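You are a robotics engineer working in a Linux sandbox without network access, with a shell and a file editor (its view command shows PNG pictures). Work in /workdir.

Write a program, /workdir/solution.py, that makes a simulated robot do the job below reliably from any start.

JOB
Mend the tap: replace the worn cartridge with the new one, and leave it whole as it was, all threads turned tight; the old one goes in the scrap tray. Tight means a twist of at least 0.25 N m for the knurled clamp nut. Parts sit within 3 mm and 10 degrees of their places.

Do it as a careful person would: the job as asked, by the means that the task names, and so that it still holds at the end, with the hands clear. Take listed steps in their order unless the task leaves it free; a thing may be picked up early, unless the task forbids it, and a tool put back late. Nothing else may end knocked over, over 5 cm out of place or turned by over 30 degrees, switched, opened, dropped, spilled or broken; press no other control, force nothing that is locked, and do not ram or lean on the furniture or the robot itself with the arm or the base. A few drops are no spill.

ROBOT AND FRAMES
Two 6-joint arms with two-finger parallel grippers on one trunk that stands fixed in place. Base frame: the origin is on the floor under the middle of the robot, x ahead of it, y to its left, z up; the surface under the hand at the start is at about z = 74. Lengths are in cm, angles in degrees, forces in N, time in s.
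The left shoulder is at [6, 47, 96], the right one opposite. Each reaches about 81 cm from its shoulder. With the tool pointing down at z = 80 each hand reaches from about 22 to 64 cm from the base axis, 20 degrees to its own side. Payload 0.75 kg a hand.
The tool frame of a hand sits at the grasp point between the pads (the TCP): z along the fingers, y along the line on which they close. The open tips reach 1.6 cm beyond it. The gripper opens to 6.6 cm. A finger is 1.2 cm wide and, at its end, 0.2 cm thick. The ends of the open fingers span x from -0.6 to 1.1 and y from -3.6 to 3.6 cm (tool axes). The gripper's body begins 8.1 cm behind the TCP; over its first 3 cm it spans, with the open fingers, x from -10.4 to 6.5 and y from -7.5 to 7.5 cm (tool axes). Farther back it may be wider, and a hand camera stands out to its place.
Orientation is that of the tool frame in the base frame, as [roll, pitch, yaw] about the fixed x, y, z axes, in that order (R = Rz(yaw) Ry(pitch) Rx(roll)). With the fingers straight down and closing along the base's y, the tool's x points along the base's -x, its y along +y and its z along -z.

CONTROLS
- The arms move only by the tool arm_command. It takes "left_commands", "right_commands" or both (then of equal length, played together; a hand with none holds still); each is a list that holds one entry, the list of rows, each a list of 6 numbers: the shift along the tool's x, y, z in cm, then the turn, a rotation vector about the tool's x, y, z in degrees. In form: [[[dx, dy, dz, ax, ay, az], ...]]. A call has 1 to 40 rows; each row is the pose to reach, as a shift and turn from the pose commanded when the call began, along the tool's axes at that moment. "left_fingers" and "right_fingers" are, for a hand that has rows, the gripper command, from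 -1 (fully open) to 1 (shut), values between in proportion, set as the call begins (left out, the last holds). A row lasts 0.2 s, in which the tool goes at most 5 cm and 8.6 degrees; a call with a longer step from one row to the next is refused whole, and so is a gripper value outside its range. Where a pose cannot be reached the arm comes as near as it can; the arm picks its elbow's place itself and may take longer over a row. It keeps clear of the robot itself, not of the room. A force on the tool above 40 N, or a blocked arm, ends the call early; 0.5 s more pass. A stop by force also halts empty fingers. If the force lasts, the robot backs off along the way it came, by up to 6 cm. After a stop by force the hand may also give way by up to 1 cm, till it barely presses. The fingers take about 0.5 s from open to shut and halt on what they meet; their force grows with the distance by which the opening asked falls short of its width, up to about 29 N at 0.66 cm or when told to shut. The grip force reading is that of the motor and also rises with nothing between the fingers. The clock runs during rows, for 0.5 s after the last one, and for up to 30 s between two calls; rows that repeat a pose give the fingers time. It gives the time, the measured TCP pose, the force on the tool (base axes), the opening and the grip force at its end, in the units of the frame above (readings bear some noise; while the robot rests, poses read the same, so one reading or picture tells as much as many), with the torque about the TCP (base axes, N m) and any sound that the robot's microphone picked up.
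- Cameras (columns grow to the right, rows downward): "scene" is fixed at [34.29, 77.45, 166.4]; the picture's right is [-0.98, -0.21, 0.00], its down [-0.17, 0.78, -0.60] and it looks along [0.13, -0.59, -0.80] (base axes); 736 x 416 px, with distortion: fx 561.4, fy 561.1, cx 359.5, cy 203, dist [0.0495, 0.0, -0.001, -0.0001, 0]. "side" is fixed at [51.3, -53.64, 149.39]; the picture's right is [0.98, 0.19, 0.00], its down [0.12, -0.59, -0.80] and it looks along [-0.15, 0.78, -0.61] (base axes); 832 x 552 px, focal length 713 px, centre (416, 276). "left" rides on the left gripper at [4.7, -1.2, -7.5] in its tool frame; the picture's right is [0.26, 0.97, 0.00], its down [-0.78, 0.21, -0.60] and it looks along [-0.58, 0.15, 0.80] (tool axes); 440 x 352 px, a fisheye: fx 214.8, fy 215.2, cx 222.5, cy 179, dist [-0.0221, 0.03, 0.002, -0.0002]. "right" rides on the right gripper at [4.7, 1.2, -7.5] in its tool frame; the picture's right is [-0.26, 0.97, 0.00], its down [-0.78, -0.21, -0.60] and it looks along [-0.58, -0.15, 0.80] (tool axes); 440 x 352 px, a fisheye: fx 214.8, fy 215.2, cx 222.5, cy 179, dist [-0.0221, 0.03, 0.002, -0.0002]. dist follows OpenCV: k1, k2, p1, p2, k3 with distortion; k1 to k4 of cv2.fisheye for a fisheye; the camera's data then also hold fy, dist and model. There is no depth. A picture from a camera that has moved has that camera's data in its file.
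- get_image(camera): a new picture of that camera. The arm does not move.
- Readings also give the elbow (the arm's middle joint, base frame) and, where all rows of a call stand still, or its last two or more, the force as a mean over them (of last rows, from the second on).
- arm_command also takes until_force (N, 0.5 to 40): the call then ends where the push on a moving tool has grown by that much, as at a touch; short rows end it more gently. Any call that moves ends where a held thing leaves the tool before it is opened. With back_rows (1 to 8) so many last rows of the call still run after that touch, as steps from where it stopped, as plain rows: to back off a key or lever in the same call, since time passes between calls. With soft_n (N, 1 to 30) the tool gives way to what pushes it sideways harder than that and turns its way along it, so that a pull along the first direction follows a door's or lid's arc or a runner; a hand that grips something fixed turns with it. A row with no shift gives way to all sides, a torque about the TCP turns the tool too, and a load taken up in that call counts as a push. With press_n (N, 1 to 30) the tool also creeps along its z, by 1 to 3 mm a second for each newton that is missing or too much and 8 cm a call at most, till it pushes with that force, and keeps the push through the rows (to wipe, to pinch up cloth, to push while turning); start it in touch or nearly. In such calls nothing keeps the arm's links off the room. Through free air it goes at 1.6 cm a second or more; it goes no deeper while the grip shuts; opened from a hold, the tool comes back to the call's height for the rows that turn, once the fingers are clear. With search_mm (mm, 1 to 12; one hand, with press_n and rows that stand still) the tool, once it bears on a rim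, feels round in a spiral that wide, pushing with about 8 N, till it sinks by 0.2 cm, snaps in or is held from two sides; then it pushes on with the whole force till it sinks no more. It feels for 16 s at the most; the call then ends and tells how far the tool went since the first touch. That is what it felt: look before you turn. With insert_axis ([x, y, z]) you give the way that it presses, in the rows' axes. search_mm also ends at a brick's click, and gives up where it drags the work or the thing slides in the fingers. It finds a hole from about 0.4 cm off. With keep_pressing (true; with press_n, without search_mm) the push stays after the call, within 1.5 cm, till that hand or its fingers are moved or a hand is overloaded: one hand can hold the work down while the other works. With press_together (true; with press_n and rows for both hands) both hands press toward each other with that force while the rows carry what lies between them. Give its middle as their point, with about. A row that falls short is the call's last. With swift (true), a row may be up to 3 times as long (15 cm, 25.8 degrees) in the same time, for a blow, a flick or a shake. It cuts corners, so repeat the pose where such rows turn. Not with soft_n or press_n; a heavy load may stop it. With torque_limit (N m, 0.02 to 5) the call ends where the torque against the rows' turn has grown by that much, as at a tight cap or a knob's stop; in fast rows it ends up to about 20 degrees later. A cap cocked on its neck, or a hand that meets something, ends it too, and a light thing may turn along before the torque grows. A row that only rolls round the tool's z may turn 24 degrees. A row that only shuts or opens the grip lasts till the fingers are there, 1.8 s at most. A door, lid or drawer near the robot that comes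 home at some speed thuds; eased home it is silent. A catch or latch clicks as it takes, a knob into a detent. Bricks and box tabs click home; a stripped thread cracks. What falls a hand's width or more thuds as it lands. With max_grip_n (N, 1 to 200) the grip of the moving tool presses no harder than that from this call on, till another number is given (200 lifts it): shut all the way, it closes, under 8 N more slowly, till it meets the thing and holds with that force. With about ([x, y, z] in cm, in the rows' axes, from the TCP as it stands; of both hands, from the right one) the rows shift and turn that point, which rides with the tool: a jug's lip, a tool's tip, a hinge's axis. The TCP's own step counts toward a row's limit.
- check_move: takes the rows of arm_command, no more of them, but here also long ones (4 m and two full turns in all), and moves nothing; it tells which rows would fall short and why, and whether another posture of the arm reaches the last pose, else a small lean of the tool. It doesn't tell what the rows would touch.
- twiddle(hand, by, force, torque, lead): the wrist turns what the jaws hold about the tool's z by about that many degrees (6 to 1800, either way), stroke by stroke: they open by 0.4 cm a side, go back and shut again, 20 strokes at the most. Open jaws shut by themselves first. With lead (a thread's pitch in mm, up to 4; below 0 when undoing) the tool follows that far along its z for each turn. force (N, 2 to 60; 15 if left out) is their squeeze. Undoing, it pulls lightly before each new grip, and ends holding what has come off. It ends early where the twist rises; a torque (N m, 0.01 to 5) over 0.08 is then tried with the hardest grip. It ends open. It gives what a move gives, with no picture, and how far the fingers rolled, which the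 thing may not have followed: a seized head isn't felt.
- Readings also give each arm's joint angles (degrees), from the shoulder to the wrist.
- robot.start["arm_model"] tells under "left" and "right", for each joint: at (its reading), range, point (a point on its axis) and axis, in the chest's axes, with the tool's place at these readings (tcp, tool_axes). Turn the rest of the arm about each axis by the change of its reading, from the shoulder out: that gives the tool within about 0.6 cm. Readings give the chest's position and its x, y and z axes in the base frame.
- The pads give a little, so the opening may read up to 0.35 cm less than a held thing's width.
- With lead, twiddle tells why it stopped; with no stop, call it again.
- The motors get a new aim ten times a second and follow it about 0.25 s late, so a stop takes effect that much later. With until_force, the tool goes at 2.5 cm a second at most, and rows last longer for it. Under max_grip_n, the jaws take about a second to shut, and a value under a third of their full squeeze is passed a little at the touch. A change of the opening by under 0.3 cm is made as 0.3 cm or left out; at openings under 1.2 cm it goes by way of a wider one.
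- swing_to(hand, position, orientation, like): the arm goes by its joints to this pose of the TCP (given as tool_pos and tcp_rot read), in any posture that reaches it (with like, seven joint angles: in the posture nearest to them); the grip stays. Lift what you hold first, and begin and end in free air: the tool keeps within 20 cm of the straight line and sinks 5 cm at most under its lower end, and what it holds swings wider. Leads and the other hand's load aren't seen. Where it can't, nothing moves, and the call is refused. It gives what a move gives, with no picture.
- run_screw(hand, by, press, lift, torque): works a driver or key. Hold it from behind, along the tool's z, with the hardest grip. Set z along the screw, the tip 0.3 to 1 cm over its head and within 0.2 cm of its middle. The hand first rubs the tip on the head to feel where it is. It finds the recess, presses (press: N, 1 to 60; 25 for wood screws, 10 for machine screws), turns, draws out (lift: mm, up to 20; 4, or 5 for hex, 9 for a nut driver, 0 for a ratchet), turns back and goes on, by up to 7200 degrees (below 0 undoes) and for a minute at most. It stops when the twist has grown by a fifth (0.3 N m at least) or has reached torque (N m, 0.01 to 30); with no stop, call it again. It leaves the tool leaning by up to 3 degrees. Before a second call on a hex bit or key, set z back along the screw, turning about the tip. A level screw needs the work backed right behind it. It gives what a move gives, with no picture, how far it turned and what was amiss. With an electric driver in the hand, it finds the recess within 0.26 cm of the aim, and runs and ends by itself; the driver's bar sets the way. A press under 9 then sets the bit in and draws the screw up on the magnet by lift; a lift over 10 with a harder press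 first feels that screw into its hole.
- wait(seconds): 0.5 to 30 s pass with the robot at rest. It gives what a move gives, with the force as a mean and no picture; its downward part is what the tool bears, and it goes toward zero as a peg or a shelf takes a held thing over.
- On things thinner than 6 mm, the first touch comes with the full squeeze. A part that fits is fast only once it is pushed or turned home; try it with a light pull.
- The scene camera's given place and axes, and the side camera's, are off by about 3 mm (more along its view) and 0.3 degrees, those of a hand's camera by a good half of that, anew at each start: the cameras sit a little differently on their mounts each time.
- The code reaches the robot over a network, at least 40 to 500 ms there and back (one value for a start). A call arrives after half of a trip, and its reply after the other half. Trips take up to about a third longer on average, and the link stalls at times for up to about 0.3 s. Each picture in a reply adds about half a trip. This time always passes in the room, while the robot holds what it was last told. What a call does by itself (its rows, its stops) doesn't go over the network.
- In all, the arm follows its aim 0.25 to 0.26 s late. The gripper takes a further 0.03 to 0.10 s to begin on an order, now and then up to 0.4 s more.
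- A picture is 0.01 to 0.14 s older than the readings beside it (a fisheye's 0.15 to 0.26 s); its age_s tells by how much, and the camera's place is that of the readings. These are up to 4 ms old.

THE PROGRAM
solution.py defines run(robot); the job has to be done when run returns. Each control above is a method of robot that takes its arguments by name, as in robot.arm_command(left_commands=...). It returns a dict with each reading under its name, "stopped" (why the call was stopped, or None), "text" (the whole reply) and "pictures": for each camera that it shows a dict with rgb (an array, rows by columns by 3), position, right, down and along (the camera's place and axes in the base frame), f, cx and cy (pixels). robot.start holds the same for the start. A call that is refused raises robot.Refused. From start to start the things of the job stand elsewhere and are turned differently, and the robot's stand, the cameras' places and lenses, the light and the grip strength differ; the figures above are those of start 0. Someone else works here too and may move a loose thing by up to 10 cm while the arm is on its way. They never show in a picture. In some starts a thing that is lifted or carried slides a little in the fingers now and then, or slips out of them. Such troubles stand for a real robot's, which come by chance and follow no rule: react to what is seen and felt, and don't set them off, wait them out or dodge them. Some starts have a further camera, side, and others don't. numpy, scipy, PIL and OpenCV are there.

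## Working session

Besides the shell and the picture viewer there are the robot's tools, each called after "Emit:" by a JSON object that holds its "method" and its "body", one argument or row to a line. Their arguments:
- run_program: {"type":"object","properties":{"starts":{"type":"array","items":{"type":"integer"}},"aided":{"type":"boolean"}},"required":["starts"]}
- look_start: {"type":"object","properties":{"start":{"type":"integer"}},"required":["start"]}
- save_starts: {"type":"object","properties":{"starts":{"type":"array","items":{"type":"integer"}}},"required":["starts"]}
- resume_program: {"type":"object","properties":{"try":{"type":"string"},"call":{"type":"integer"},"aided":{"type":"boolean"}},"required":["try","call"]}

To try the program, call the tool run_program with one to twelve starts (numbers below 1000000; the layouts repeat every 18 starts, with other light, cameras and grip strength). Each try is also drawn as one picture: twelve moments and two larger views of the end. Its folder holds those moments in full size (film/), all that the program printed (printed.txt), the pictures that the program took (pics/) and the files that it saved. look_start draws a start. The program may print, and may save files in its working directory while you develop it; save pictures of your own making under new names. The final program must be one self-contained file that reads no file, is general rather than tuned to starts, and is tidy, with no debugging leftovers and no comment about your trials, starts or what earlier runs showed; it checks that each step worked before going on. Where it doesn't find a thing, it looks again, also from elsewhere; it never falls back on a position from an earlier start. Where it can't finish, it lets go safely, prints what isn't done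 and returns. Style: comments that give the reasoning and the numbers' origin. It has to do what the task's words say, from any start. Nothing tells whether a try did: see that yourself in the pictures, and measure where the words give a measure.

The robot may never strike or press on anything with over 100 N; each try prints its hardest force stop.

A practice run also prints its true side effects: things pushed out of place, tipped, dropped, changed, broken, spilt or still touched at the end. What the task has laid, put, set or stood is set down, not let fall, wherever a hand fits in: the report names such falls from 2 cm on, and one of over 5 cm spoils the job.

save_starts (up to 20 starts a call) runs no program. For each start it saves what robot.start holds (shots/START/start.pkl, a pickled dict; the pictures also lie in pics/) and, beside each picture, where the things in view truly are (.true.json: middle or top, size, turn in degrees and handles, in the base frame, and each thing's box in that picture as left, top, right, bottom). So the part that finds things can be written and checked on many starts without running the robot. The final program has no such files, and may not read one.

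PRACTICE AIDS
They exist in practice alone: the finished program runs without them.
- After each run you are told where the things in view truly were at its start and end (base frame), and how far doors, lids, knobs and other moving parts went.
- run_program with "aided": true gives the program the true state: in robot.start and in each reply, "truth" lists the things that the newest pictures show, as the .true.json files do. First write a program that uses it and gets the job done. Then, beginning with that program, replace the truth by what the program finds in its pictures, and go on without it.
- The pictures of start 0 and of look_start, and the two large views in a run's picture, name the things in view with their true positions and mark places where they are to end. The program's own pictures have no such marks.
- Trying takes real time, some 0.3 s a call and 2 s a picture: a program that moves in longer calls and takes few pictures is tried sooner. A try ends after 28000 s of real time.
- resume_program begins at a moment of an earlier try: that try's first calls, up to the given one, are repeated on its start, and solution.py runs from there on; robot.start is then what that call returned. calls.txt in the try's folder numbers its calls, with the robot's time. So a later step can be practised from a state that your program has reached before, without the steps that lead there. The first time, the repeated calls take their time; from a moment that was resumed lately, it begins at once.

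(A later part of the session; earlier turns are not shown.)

View /workdir/v/m0.png

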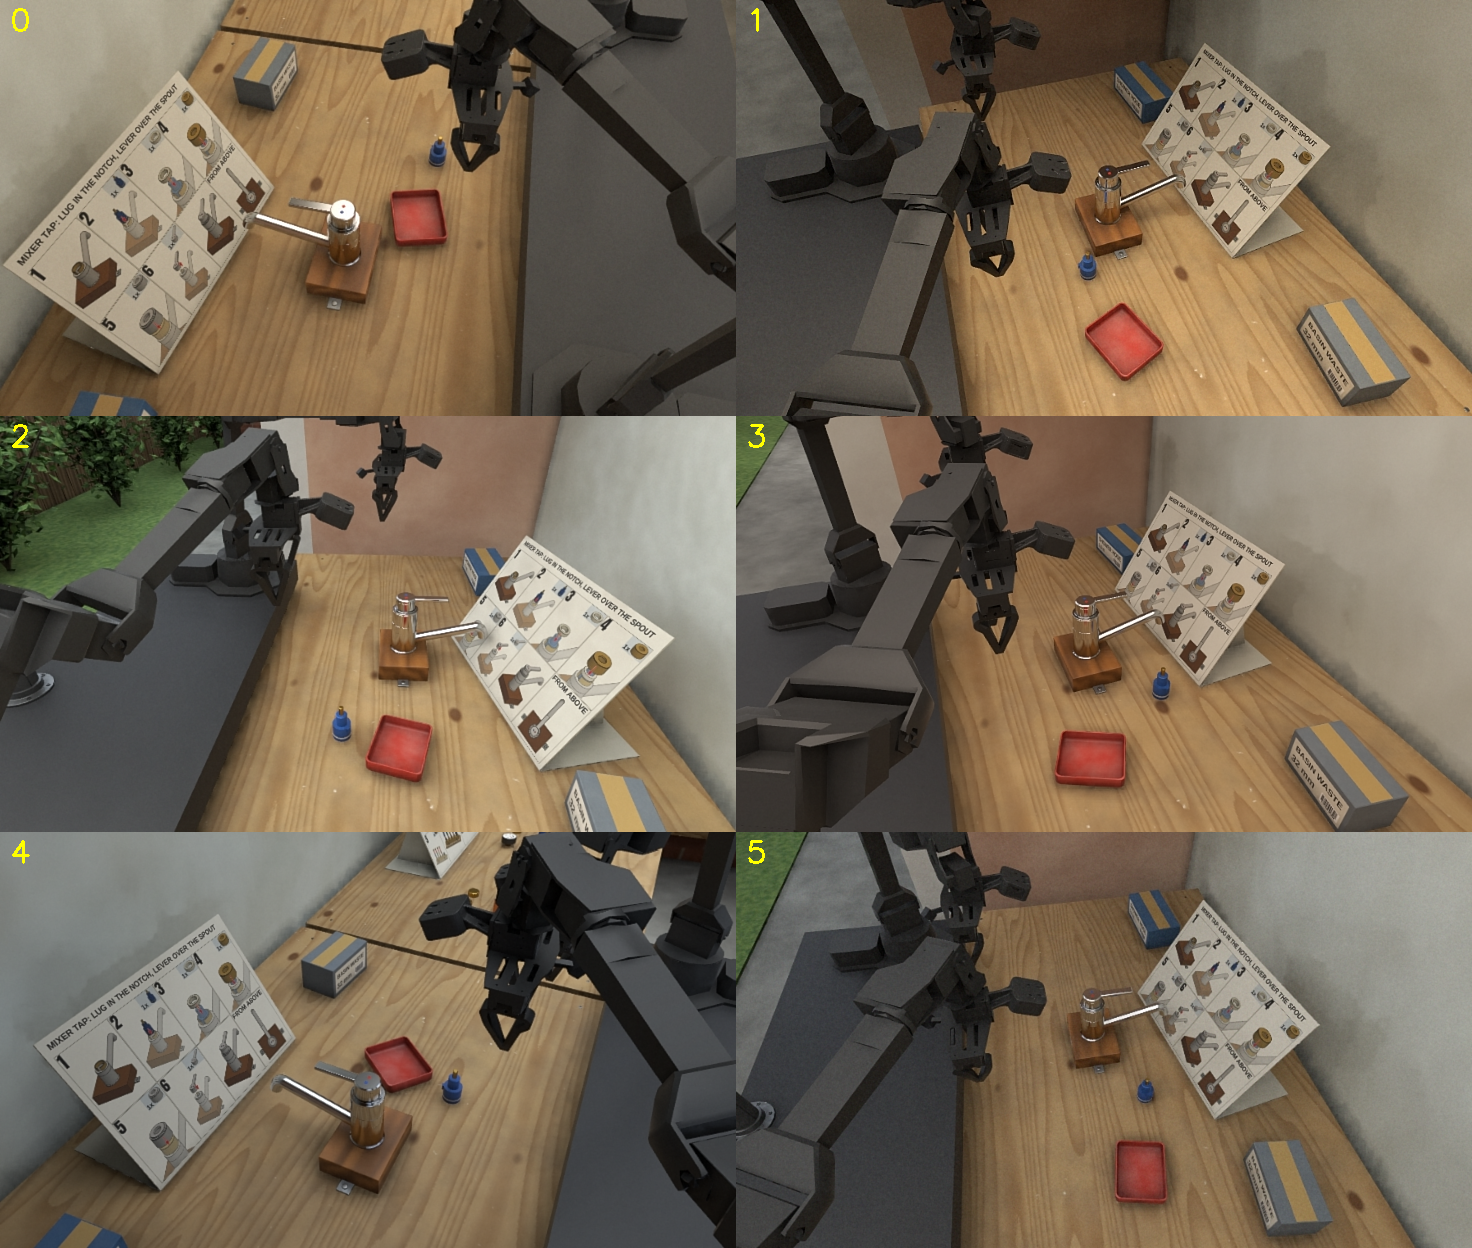

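View /workdir/v/m1.png

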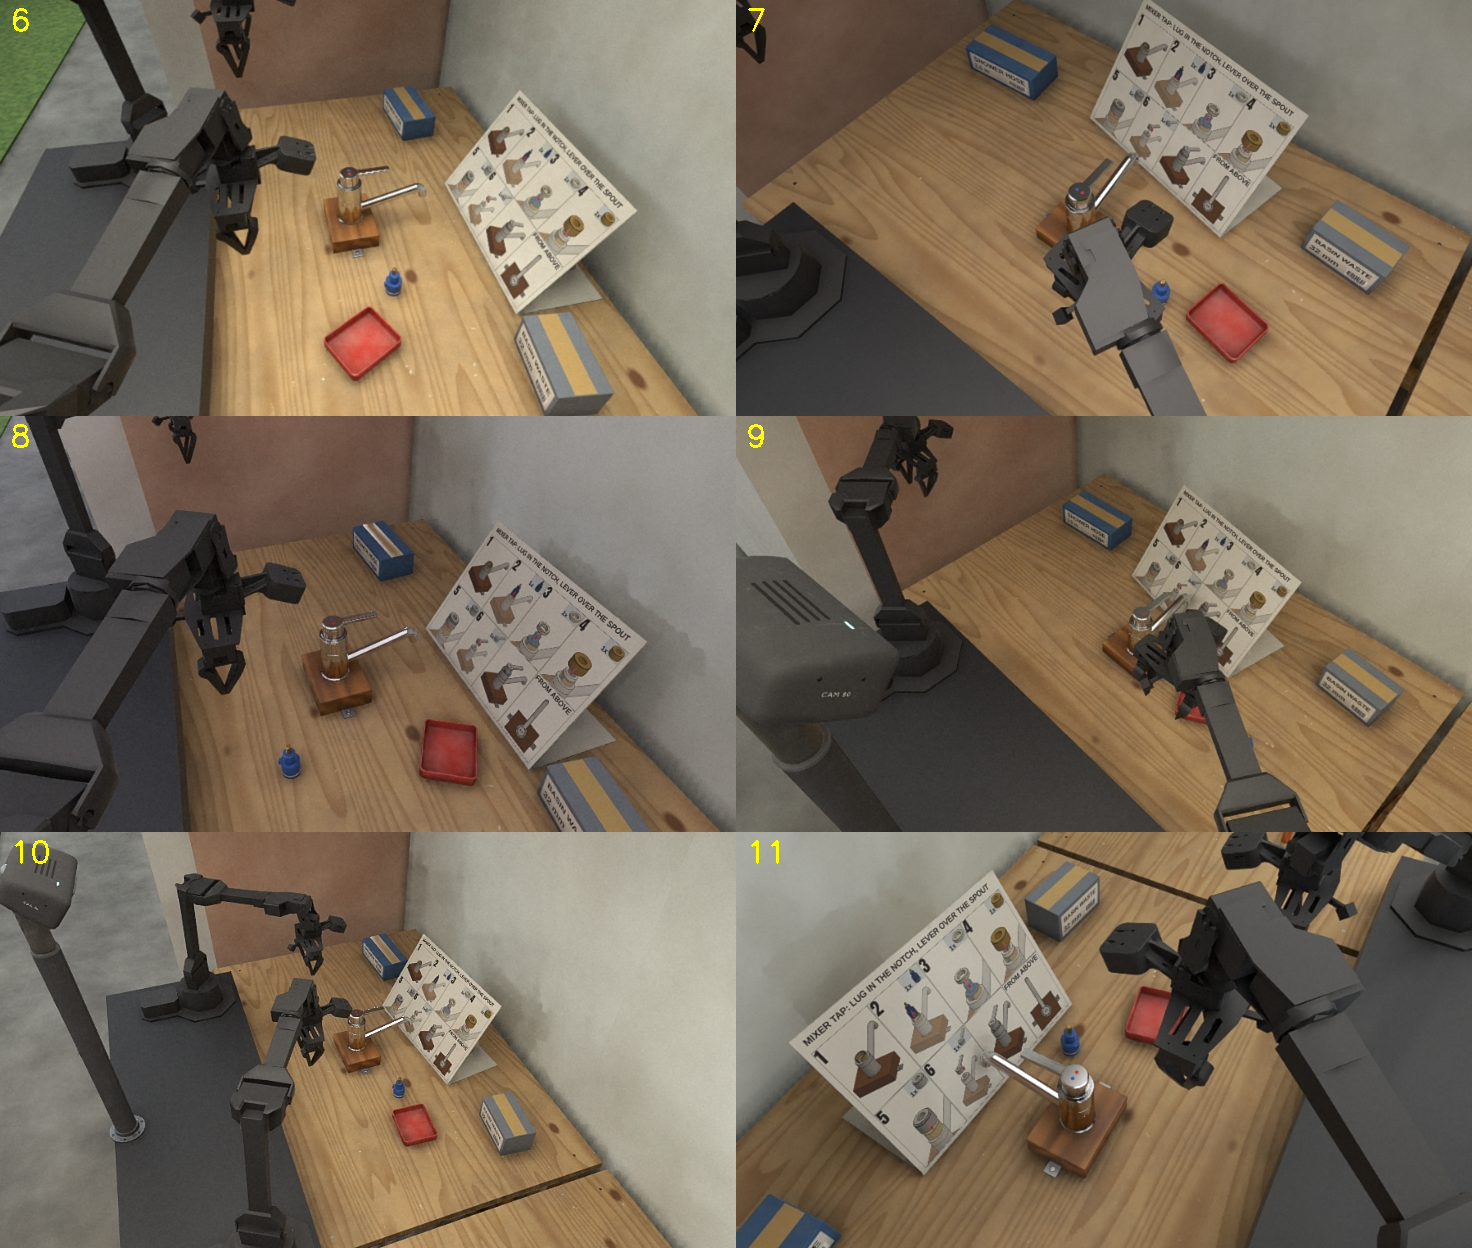

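View /workdir/v/m2.png

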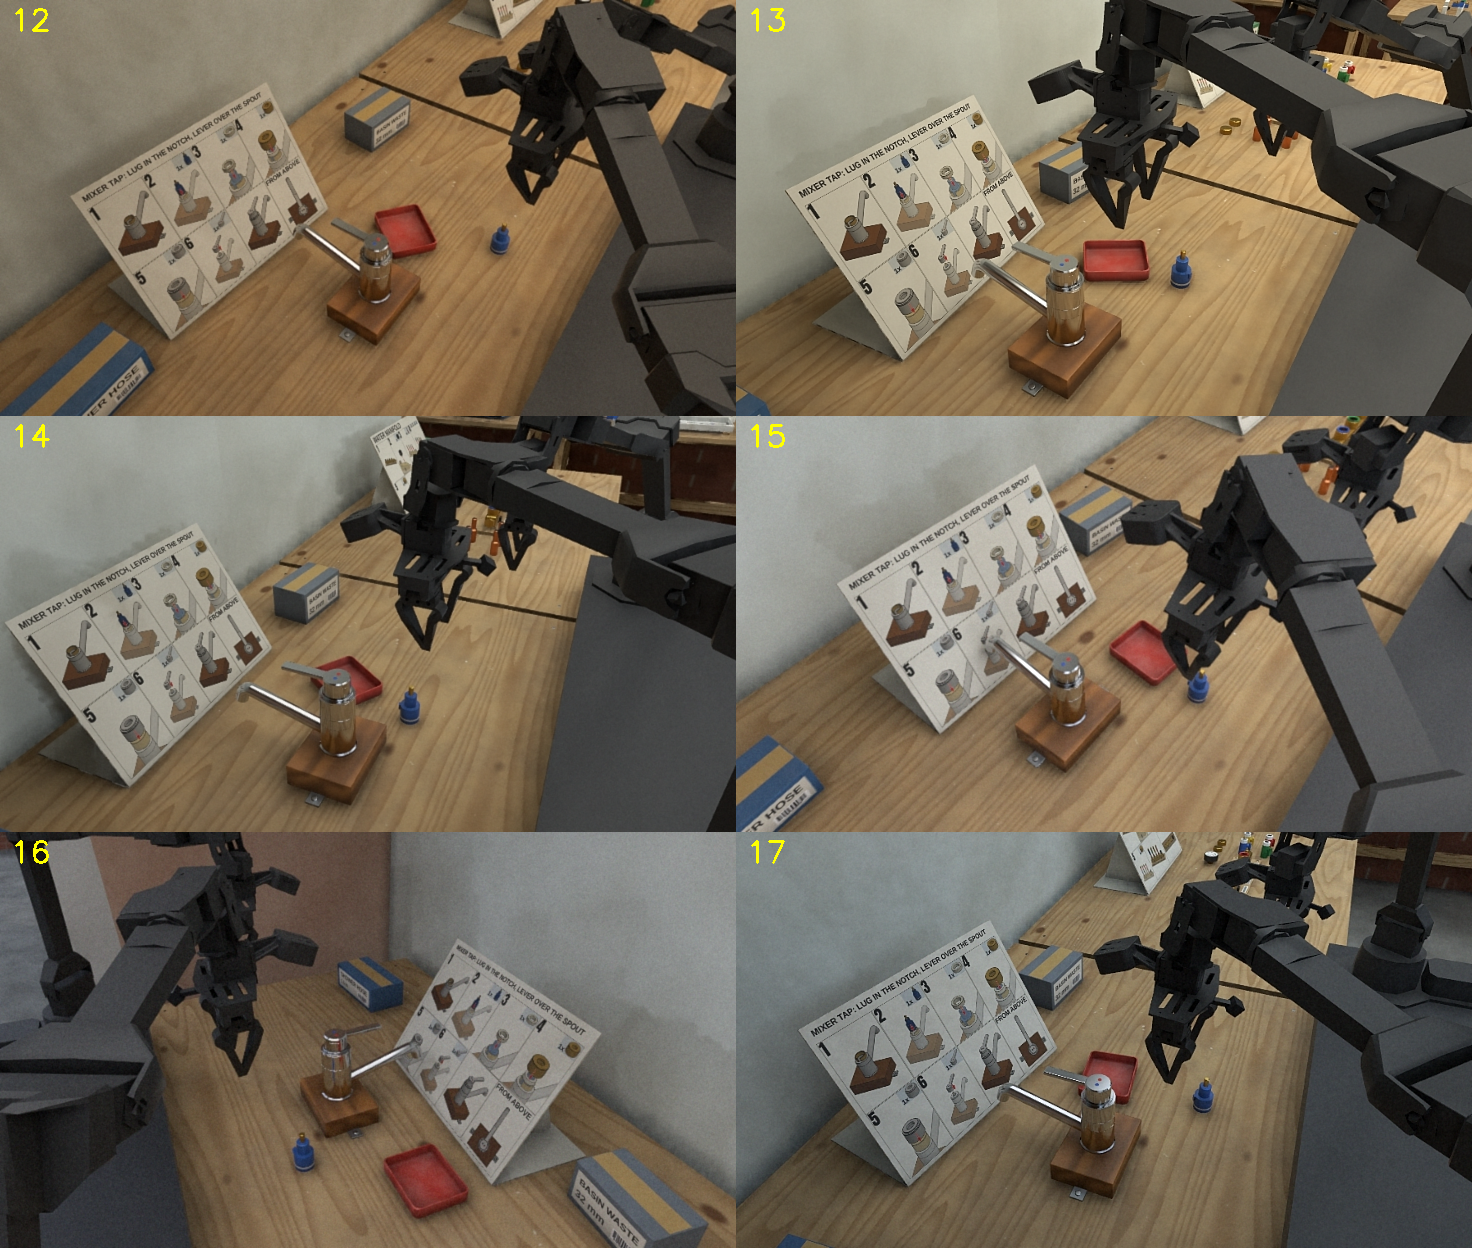

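```bash
cd /workdir; python3 -c "
import cv2,numpy as np
for k in range(3):
    ims=[]
    for s in range(k*6,k*6+6):
        im=cv2.imread(f'shots/{s}/pics/000_side.png'); im=cv2.resize(im,(624,414),interpolation=cv2.INTER_AREA) ; cv2.putText(im,str(s),(10,30),0,1,(0,255,255),2); ims.append(im)
    cv2.imwrite(f'v/s{k}.png',np.vstack([np.hstack(ims[i:i+3]) for i in (0,3)]))
cv2.imwrite('v/sall.png',cv2.resize(np.vstack([cv2.imread(f'v/s{k}.png') for k in range(3)]),None,fx=0.7,fy=0.7,interpolation=cv2.INTER_AREA))
im=cv2.imread('shots/11/pics/000_scene.png')
src=np.float32([[52,210],[259,38],[336,174],[188,343]])
dst=np.float32([[0,0],[1400,0],[1400,900],[0,900]])
cv2.imwrite('v/sheet.png',cv2.warpPerspective(im,cv2.getPerspectiveTransform(src,dst),(1400,900),flags=cv2.INTER_CUBIC))
"
```

```text
(no output)
```

View /workdir/v/sheet.png

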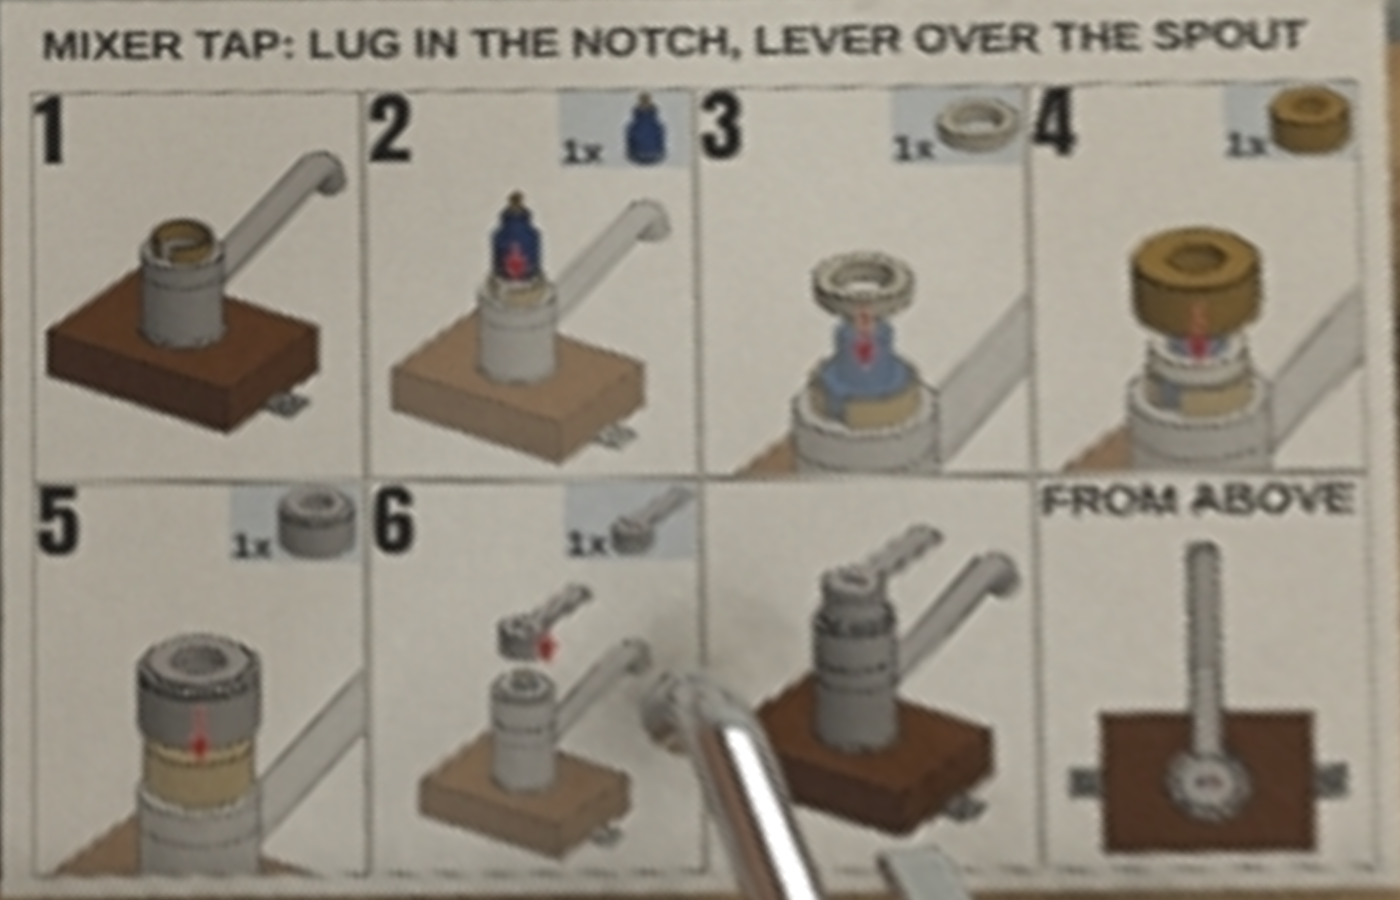

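View /workdir/v/sall.png

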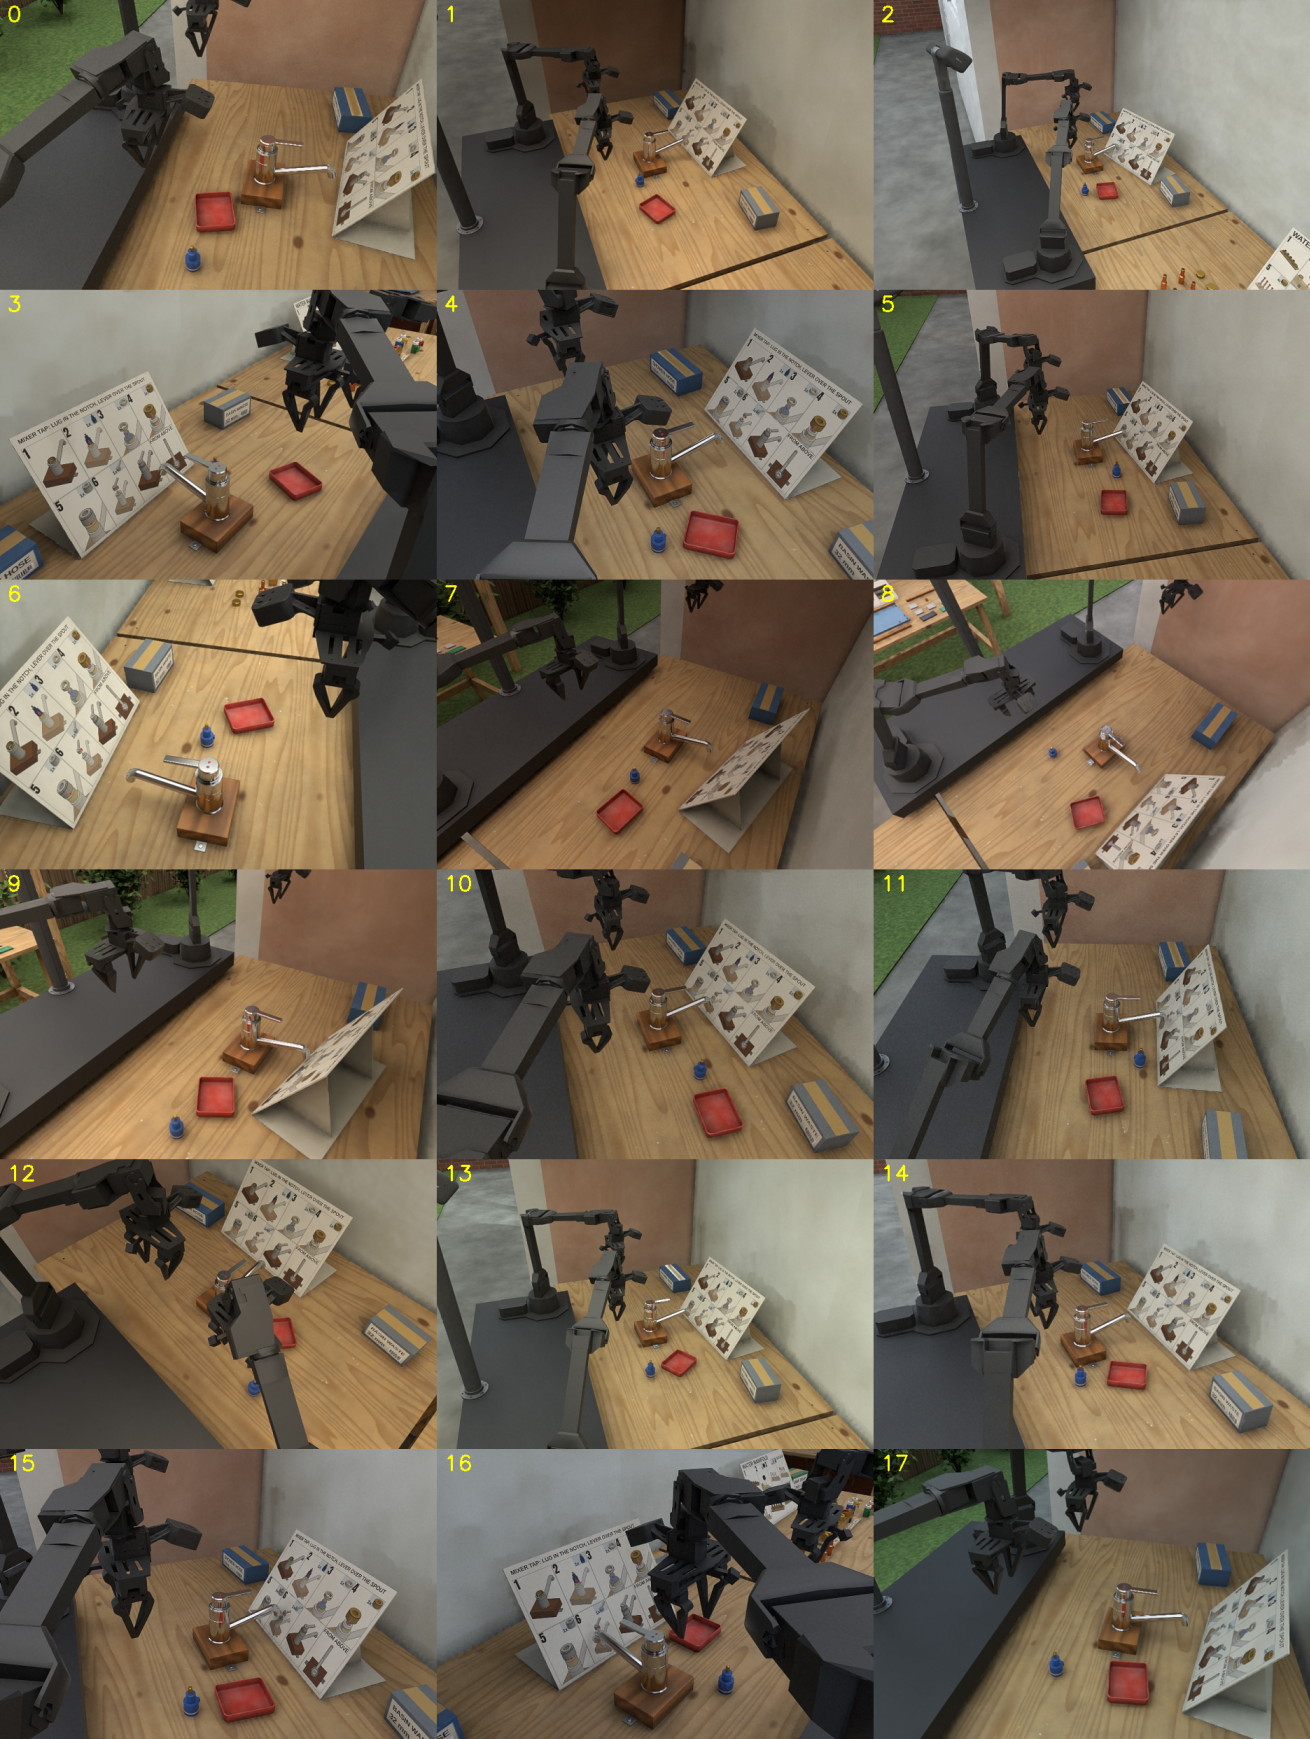

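```bash
cd /workdir; mkdir -p dev; cat > dev/base0.py <<'EOF'
import numpy as np, cv2, pickle, time
from scipy.spatial.transform import Rotation as Rot
np.set_printoptions(precision=2, suppress=True, linewidth=150)
def rpy(r): return Rot.from_euler('xyz', r, degrees=True).as_matrix()
def rv(v): return Rot.from_rotvec(np.asarray(v,float), degrees=True).as_matrix()
def rlog(R): return Rot.from_matrix(R).as_rotvec(degrees=True)
DOWN = np.diag([-1.,1,-1])
def ori(yaw=0, pitch=0): return rv([0,0,yaw]) @ rv([0,-pitch,0]) @ DOWN
LOG=[]
class Arm:
    def __init__(s, robot, side):
        s.r=robot; s.side=side; s.take(robot.start); s.cp=s.p.copy(); s.cR=s.R.copy()
    def take(s, d):
        s.d=d; s.p=np.array(d[s.side+'_tool_pos']); s.R=rpy(d[s.side+'_tcp_rot']); s.F=np.array(d[s.side+'_contact_force']); s.M=np.array(d[s.side+'_moment']); s.w=d[s.side+'_width']; s.q=np.array(d[s.side+'_joint angles'])
    def rows(s, rows, grip=None, **kw):
        a={s.side+'_commands':[[list(map(float,r)) for r in rows]]}
        if grip is not None: a[s.side+'_fingers']=grip
        d=s.r.arm_command(**a, **kw); s.take(d)
        r=np.array(rows[-1],float); s.cp=s.cp+s.cR@r[:3]; s.cR=s.cR@rv(r[3:])
        return d
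    def cmd(s, p, R=None, step=2.5, hold=1, grip=None, **kw):
        R=s.cR if R is None else R
        dp=s.cR.T@(np.asarray(p,float)-s.cp); dr=rlog(s.cR.T@R)
        n=int(min(40-hold,max(1,np.ceil(np.linalg.norm(dp)/step),np.ceil(np.linalg.norm(dr)/6))))
        return s.rows([np.r_[dp,dr]*min(1,(i+1)/n) for i in range(n+hold)], grip, **kw)
    def rel(s, dp, dr=(0,0,0), **kw):
        return s.cmd(s.cp+np.asarray(dp,float), rv(dr)@s.cR, **kw)
    def go(s, p, R, n=2, **kw):
        for i in range(n):
            s.rel(np.asarray(p)-s.p, rlog(R@s.R.T), **kw)
    def show(s, tag=''):
        print(tag,'t%.1f'%s.d['time_s'],'p',s.p,'off',s.p-s.cp,'rot',rlog(s.R@s.cR.T),'F',s.F,'M',s.M,'w',s.w,s.d['stopped'] or '')
    def pic(s, cam=None, tag=''):
        cam=cam or s.side
        d=s.r.get_image(camera=cam); LOG.append((tag,cam,d)); return d
def save(): pickle.dump(LOG,open('log.pkl','wb'))
def thing(d,name):
    for t in d.get('truth',[]):
        if t['name']==name: return t
EOF
cat > dev/e1.py <<'EOF'
def run(robot):
    print(robot.start['truth'])
    L=Arm(robot,'left')
    tap=np.array(thing(robot.start,'chrome shroud')['centre']); tap[2]=0
    d=L.cmd(L.p+[0,0,-2]); print(d.keys(), d['pictures'].keys()); print(d['text']); L.show()
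    for k,(dp,yaw,pitch) in enumerate([([-8,0,103],0,0),([0,0,102],0,0),([0,0,97],0,0),([0,0,97],-45,0),([0,0,97],-90,0),([0,0,97],-150,0),([0,0,97],45,0),([0,0,97],90,0),([-8,0,95],0,0),([-10,0,88],0,0),([-10,0,95],0,30)]):
        L.cmd(tap+dp,ori(yaw,pitch)); L.show(k)
        d=L.pic(tag=k)
    print(d['text']); print(d['truth'])
    L.pic('scene'); L.pic('side')
    save()
EOF
cat dev/base0.py dev/e1.py > solution.py
```

```text
(no output)
```

Emit:
{"method": "run_program", "body": {
  "starts": [0],
  "aided": true
}}

```text
start 0: the program ran to its end; ended at 34 s after 25 calls; force stops 0; side effects: none; picture: runs/002_start0/film.png
truly, at the start (base frame, cm): new cartridge middle [35.6, -4.1, 77.6], turned 40.0 degrees; chrome shroud middle [49.0, 25.0, 87.0], turned -90.0 degrees; tap lever middle [52.6, 25.0, 90.2], turned -90.0 degrees; mixer scrap top [37.2, 12.4, 74.4], turned -74.0 degrees; scrap tray middle [37.2, 12.4, 75.2], turned -74.0 degrees
truly, at the end (base frame, cm): new cartridge middle [35.6, -4.1, 77.6], turned 40.0 degrees; chrome shroud middle [49.0, 25.0, 87.0], turned -90.0 degrees; tap lever middle [52.6, 25.0, 90.2], turned -90.0 degrees; mixer scrap top [37.2, 12.4, 74.4], turned -74.0 degrees; scrap tray middle [37.2, 12.4, 75.2], turned -74.0 degrees; leaflet middle [80.3, 29.8, 87.3], turned -99.0 degrees
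2.8, 32.6, 0.0, 41.5, -0.1, 106.9, 62.6]
right_elbow: [15.71, -28.19, 118.11]
left joints allow a turn about the tool's z of: [210.0, -130.0]
chest position: [-0.01, -0.01, 95.99]
chest axes: [[1.0, 0.0, 0.0], [0.0, 1.0, 0.0], [0.0, 0.0, 1.0]]
 t1.1 p [ 31.36  27.8  112.51] off [ 0.13 -0.07 -0.19] rot [ 0.4   0.6  -0.01] F [ 3.8 -2.9  2.9] M [0.07 0.08 0.  ] w 6.6 
0 t3.4 p [ 40.63  25.19 103.04] off [-0.37  0.19  0.04] rot [0.2 0.5 0.3] F [-4.8  2.4 -1.7] M [0.02 0.09 0.  ] w 6.6 
1 t5.8 p [ 48.91  24.89 101.91] off [-0.09 -0.11 -0.09] rot [-0.   0.3  0.3] F [-5.7  3.5 -3. ] M [-0.04 -0.09  0.01] w 6.6 
2 t7.8 p [49.11 24.76 97.34] off [ 0.11 -0.24  0.34] rot [-0.2 -0.1  0.3] F [ 0.6 -1.2  2.3] M [0.05 0.14 0.  ] w 6.6 
3 t11.0 p [48.97 24.96 96.96] off [-0.03 -0.04 -0.04] rot [0.07 0.35 0.2 ] F [-2.1  1.3 -1.5] M [-0.05 -0.13  0.  ] w 6.6 
4 t14.3 p [48.99 24.97 96.89] off [-0.01 -0.03 -0.11] rot [-0.   0.3  0.3] F [ 0.1 -0.6  0.7] M [0.   0.14 0.03] w 6.6 
5 t18.0 p [48.97 25.02 96.87] off [-0.03  0.02 -0.13] rot [0.2  0.46 0.2 ] F [-1.7  0.3 -0.3] M [0.08 0.06 0.  ] w 6.6 
6 t21.5 p [49.03 24.94 96.87] off [ 0.03 -0.06 -0.13] rot [  0.21   0.16 112.8 ] F [-1.5  0.8  0.5] M [-0.07 -0.05  0.  ] w 6.6 
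7 t24.8 p [48.96 24.96 96.82] off [-0.04 -0.04 -0.18] rot [  0.59   0.03 112.1 ] F [-0.7 -0.3  0.6] M [0.1  0.09 0.  ] w 6.6 
8 t28.0 p [50.45 20.89 95.93] off [ 9.45 -4.11  0.93] rot [ -0.09  -0.41 154.7 ] F [-5.9  4.2 -1.2] M [-0.11 -0.09 -0.02] w 6.6 
9 t30.2 p [52.12 19.33 89.64] off [13.12 -5.67  1.64] rot [ -1.    -0.05 153.7 ] F [-3.4 -0.2  4.5] M [ 0.3   0.09 -0.03] w 6.58 
10 t32.2 p [52.33 19.79 91.78] off [13.33 -5.21 -3.22] rot [-22.31   4.41 152.8 ] F [-7.7  4.1 -0.6] M [-0.01 -0.15  0.  ] w 6.6 
taken
[{'name': 'new cartridge', 'centre': [35.6, -4.1, 77.6], 'size': [3.5, 3.8, 7.3], 'yaw': 40.0, 'tilt': 0, 'foot_top_z': [74.0, 81.3]}, {'name': 'chrome shroud', 'centre': [49.0, 25.0, 87.0], 'size': [5.5, 5.5, 3.8], 'yaw': -90.0, 'tilt': 0, 'foot_top_z': [85.1, 88.8]}, {'name': 'tap lever', 'centre': [52.6, 25.0, 90.2], 'size': [4.2, 11.3, 2.6], 'yaw': -90.0, 'tilt': 0, 'foot_top_z': [88.9, 91.5]}, {'name': 'mixer scrap', 'top': [37.2, 12.4, 74.4], 'size': [11.4, 9.4], 'yaw': -74.0}, {'name': 'scrap tray', 'centre': [37.2, 12.4, 75.2], 'size': [12.0, 10.0, 2.5], 'yaw': -74.0, 'tilt': 0, 'foot_top_z': [74.0, 76.5]}, {'name': 'leaflet', 'centre': [80.3, 29.8, 87.3], 'size': [42.0, 19.3, 26.5], 'yaw': -99.0, 'tilt': 0, 'foot_top_z': [74.0, 100.5]}]
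```

```bash
cd /workdir; ls runs/002_start0 runs/002_start0/pics | head -70; head -c 2500 runs/002_start0/printed.txt | tail -c 1700; cat runs/002_start0/calls.txt | head -5; cat > dev/mont.py <<'EOF'
import cv2,numpy as np,sys
def mont(ims,cols,out,scale=1.0,labels=None):
    h=max(i.shape[0] for i in ims); w=max(i.shape[1] for i in ims)
    T=[]
    for k,i in enumerate(ims):
        t=np.zeros((h,w,3),np.uint8); t[:i.shape[0],:i.shape[1]]=i
        t=cv2.resize(t,None,fx=scale,fy=scale,interpolation=cv2.INTER_CUBIC if scale>1 else cv2.INTER_AREA)
        cv2.putText(t,str(labels[k] if labels else k),(4,16),0,0.5,(0,255,255),1); T.append(t)
    while len(T)%cols: T.append(np.zeros_like(T[0]))
    cv2.imwrite(out,np.vstack([np.hstack(T[i:i+cols]) for i in range(0,len(T),cols)]))
if __name__=='__main__':
    out,cols,scale=sys.argv[1],int(sys.argv[2]),float(sys.argv[3]); fs=sys.argv[4:]
    mont([cv2.imread(f) for f in fs],cols,out,scale,[f.split('/')[-1][:-4] for f in fs])
EOF
python3 dev/mont.py v/a.png 3 1.3 $(ls runs/002_start0/pics/*left.png | sed -n 1,7p)
```

```text
runs/002_start0:
calls.txt
film
film.png
log.pkl
pics
printed.txt
solution.py

runs/002_start0/pics:
000_left.json
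000_left.png
000_right.json
000_right.png
000_scene.json
000_scene.png
000_side.json
000_side.png
003_left.json
003_left.png
006_left.json
006_left.png
008_left.json
008_left.png
011_left.json
011_left.png
013_left.json
013_left.png
016_left.json
016_left.png
018_left.json
018_left.png
021_left.json
021_left.png
023_left.json
023_left.png
026_left.json
026_left.png
028_left.json
028_left.png
029_scene.json
029_scene.png
030_side.json
030_side.png
, 'right_tool_pos', 'right_tcp_rot', 'right_contact_force', 'right_moment', 'right_width', 'right_grasp_force', 'right_joint angles', 'right_elbow', "left joints allow a turn about the tool's z of", 'chest position', 'chest axes', 'truth', 'pictures']) dict_keys([])
time_s: 1.1
left_tool_pos: [31.36, 27.8, 112.51]
left_tcp_rot: [179.0, -1.2, 179.9]
left_contact_force: [3.8, -2.9, 2.9]
left_moment: [0.07, 0.08, 0.0]
left_width: 6.6
left_grasp_force: 0.1
left_joint angles: [37.2, -5.7, 0.0, 84.0, -0.1, 103.2, 37.1]
left_elbow: [8.41, 45.21, 126.41]
right_tool_pos: [28.76, -2.79, 106.31]
right_tcp_rot: [-179.1, -0.3, -179.8]
right_contact_force: [-0.7, -0.3, -1.0]
right_moment: [-0.02, 0.07, 0.02]
right_width: 6.6
right_grasp_force: 0.1
right_joint angles: [62.8, 32.6, 0.0, 41.5, -0.1, 106.9, 62.6]
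right_elbow: [15.71, -28.19, 118.11]
left joints allow a turn about the tool's z of: [210.0, -130.0]
chest position: [-0.01, -0.01, 95.99]
chest axes: [[1.0, 0.0, 0.0], [0.0, 1.0, 0.0], [0.0, 0.0, 1.0]]
 t1.1 p [ 31.36  27.8  112.51] off [ 0.13 -0.07 -0.19] rot [ 0.4   0.6  -0.01] F [ 3.8 -2.9  2.9] M [0.07 0.08 0.  ] w 6.6 
0 t3.4 p [ 40.63  25.19 103.04] off [-0.37  0.19  0.04] rot [0.2 0.5 0.3] F [-4.8  2.4 -1.7] M [0.02 0.09 0.  ] w 6.6 
1 t5.8 p [ 48.91  24.89 101.91] off [-0.09 -0.11 -0.09] rot [-0.   0.3  0.3] F [-5.7  3.5 -3. ] M [-0.04 -0.09  0.01] w 6.6 
2 t7.8 p [49.11 24.76 97.34] off [ 0.11 -0.24  0.34] rot [-0.2 -0.1  0.3] F [ 0.6 -1.2  2.3] M [0.05 0.14 0.  ] w 6.6 
3 t11.0 p [48.97 24.96 96.96] off [-0.03 -0.04 -0.04] rot [0.07 0.35 0.2 ] F [-2.1  1.3 -1.5] M [-0.05 -0.13  0.  ] w 6.6 
4 t14.3 p [48.99 24.97 96.89] off [-0.01 -0.03 -0.11] rot [-0.   0.3  0.3] F [ 01 1.1 s arm_command
2 3.4 s arm_command
3 3.8 s get_image
4 5.8 s arm_command
5 6.2 s get_image
```

View /workdir/v/a.png

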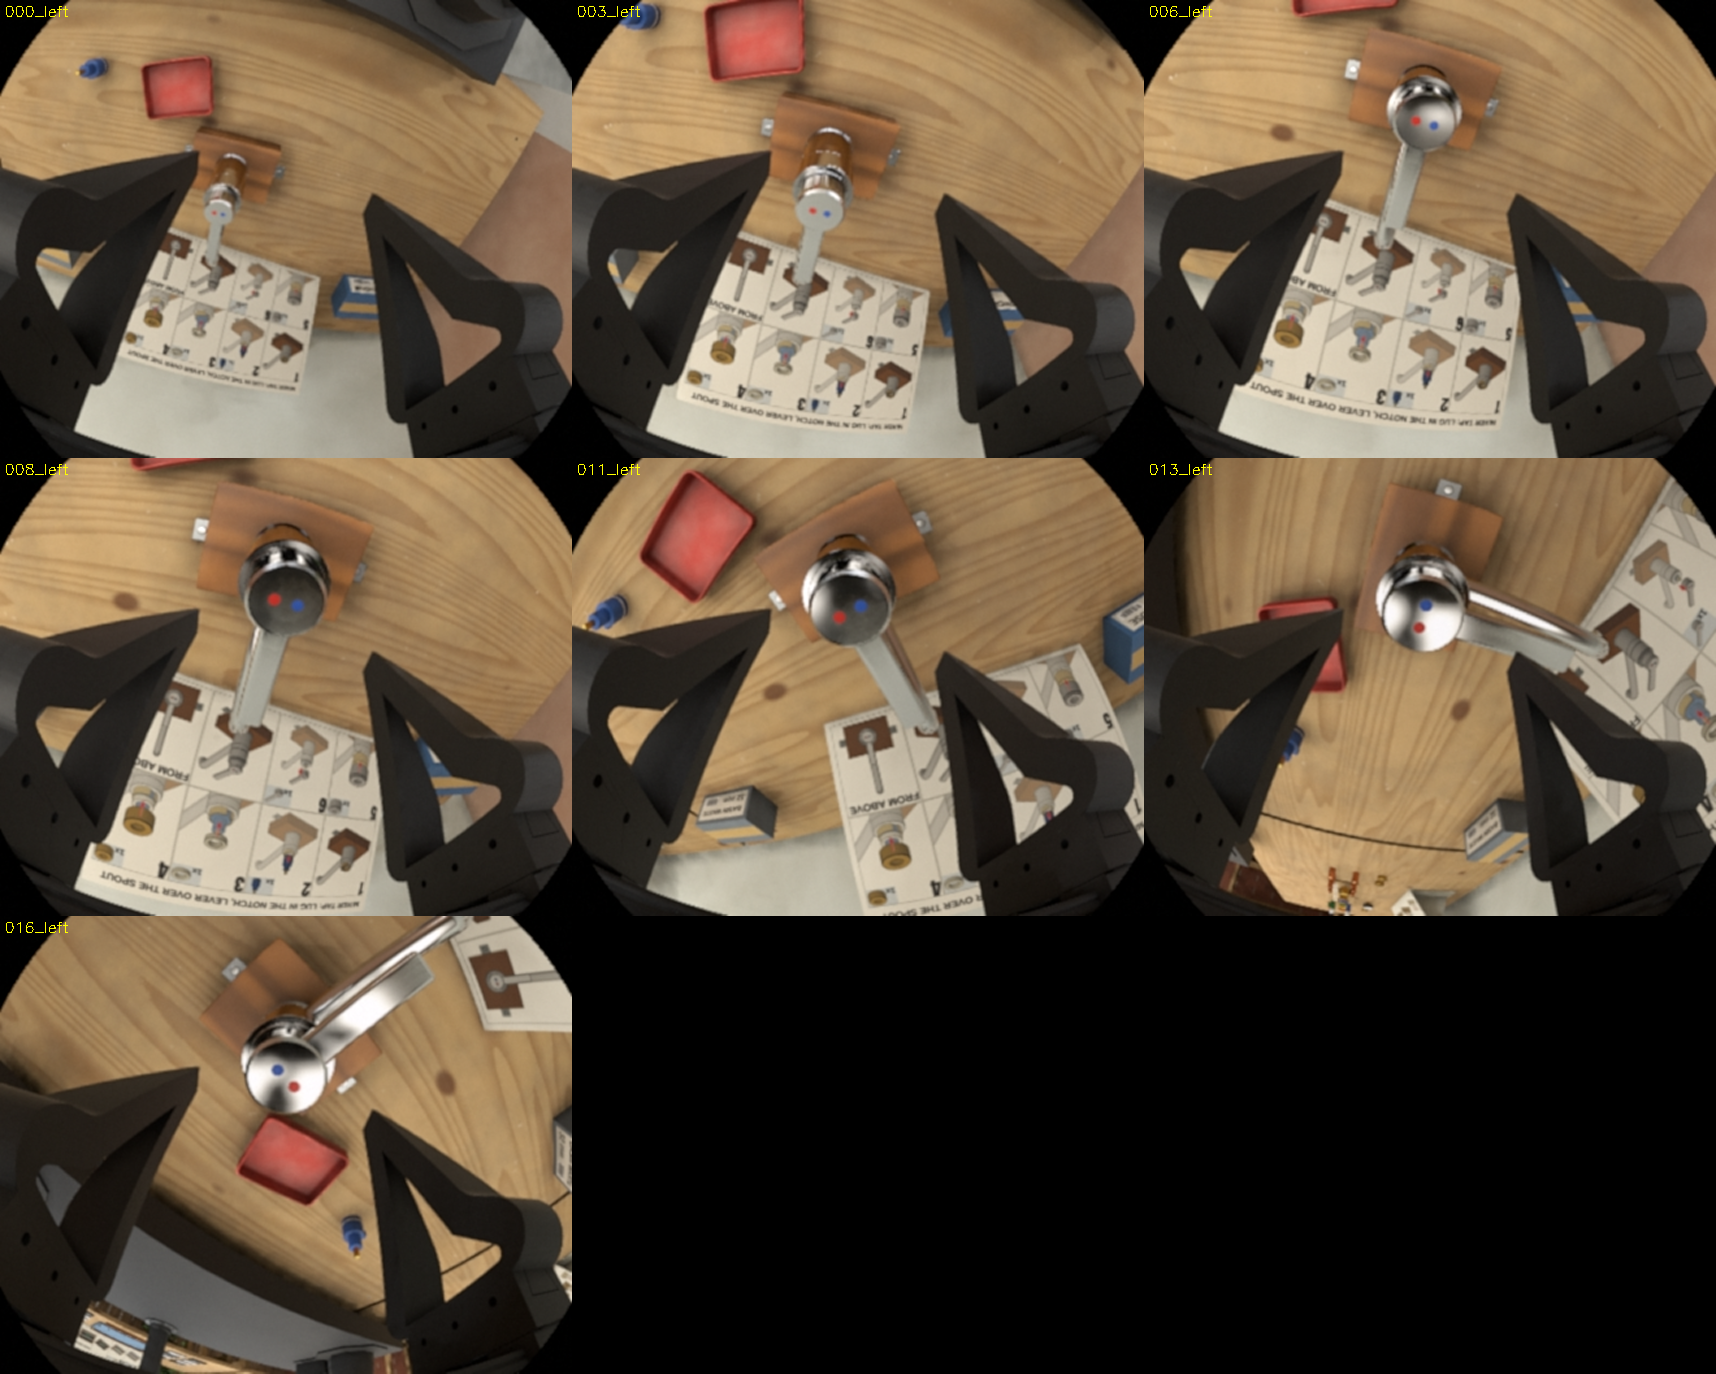

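```bash
cd /workdir; cat > dev/cam.py <<'EOF'
import numpy as np, cv2, pickle, json
from scipy.spatial.transform import Rotation as Rot
np.set_printoptions(precision=2, suppress=True, linewidth=150)
def rpy(r): return Rot.from_euler('xyz', r, degrees=True).as_matrix()
def rv(v): return Rot.from_rotvec(np.asarray(v,float), degrees=True).as_matrix()
def rlog(R): return Rot.from_matrix(R).as_rotvec(degrees=True)
class Cam:
    def __init__(s,p):
        s.rgb=p['rgb']; s.h,s.w=s.rgb.shape[:2]
        s.p=np.array(p['position'],float); R=np.array([p['right'],p['down'],p['along']],float).T
        u,_,vt=np.linalg.svd(R); s.R=u@vt
        s.fx=p['f']; s.fy=p.get('fy',p['f']); s.cx=p['cx']; s.cy=p['cy']; s.model=p.get('model'); s.k=np.array(p.get('dist',np.zeros(5)),float)
    def projc(s,Q):
        x,y,z=Q[...,0],Q[...,1],Q[...,2]; k=s.k
        if s.model=='fisheye':
            r=np.hypot(x,y)+1e-9; t=np.arctan2(r,z); t2=t*t
            g=t*(1+t2*(k[0]+t2*(k[1]+t2*(k[2]+t2*k[3]))))/r
            a,b=x*g,y*g
        else:
            z=np.maximum(z,1e-3); a,b=x/z,y/z; r2=a*a+b*b; g=1+r2*(k[0]+r2*(k[1]+r2*k[4]))
            a,b=a*g+2*k[2]*a*b+k[3]*(r2+2*a*a), b*g+k[2]*(r2+2*b*b)+2*k[3]*a*b
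        return np.stack([s.fx*a+s.cx,s.fy*b+s.cy],-1)
    def proj(s,P): return s.projc((np.asarray(P,float)-s.p)@s.R)
    def raysc(s,uv):
        uv=np.asarray(uv,float); a=(uv[...,0]-s.cx)/s.fx; b=(uv[...,1]-s.cy)/s.fy; k=s.k
        if s.model=='fisheye':
            d=np.hypot(a,b)+1e-9; t=d.copy()
            for _ in range(8):
                t2=t*t; t=d/(1+t2*(k[0]+t2*(k[1]+t2*(k[2]+t2*k[3]))))
            return np.stack([np.sin(t)*a/d,np.sin(t)*b/d,np.cos(t)],-1)
        x,y=a,b
        for _ in range(8):
            r2=x*x+y*y; g=1+r2*(k[0]+r2*(k[1]+r2*k[4]))
            x,y=(a-2*k[2]*x*y-k[3]*(r2+2*x*x))/g,(b-k[2]*(r2+2*y*y)-2*k[3]*x*y)/g
        v=np.stack([x,y,np.ones_like(x)],-1); return v/np.linalg.norm(v,axis=-1,keepdims=True)
    def rays(s,uv): return s.raysc(uv)@s.R.T
    def hit(s,uv,z):
        d=s.rays(uv); return s.p+d*((z-s.p[2])/d[...,2:3])
    def ortho(s,img,z=74,x=(20,100),y=(-40,70),res=0.15,interp=cv2.INTER_CUBIC):
        X,Y=np.meshgrid(np.arange(x[0],x[1],res),np.arange(y[0],y[1],res),indexing='ij')
        uv=s.proj(np.stack([X,Y,np.full_like(X,z)],-1)).astype(np.float32)
        return cv2.remap(img,uv[...,0],uv[...,1],interp)
EOF
python3 - <<'EOF'
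import sys; sys.path.insert(0,'dev')
from cam import *; from mont import mont
L=pickle.load(open('runs/002_start0/log.pkl','rb'))
ims=[]
d=pickle.load(open('shots/0/start.pkl','rb'))
for p in [d['pictures']['scene'],d['pictures']['side'],d['pictures']['left'],L[0][2]['pictures']['left']]+[pickle.load(open(f'shots/{s}/start.pkl','rb'))['pictures']['scene'] for s in (10,1)]:
    c=Cam(p); ims.append(c.ortho(c.rgb[...,::-1].copy()))
mont(ims,2,'v/a.png')
EOF
```

```text
(no output)
```

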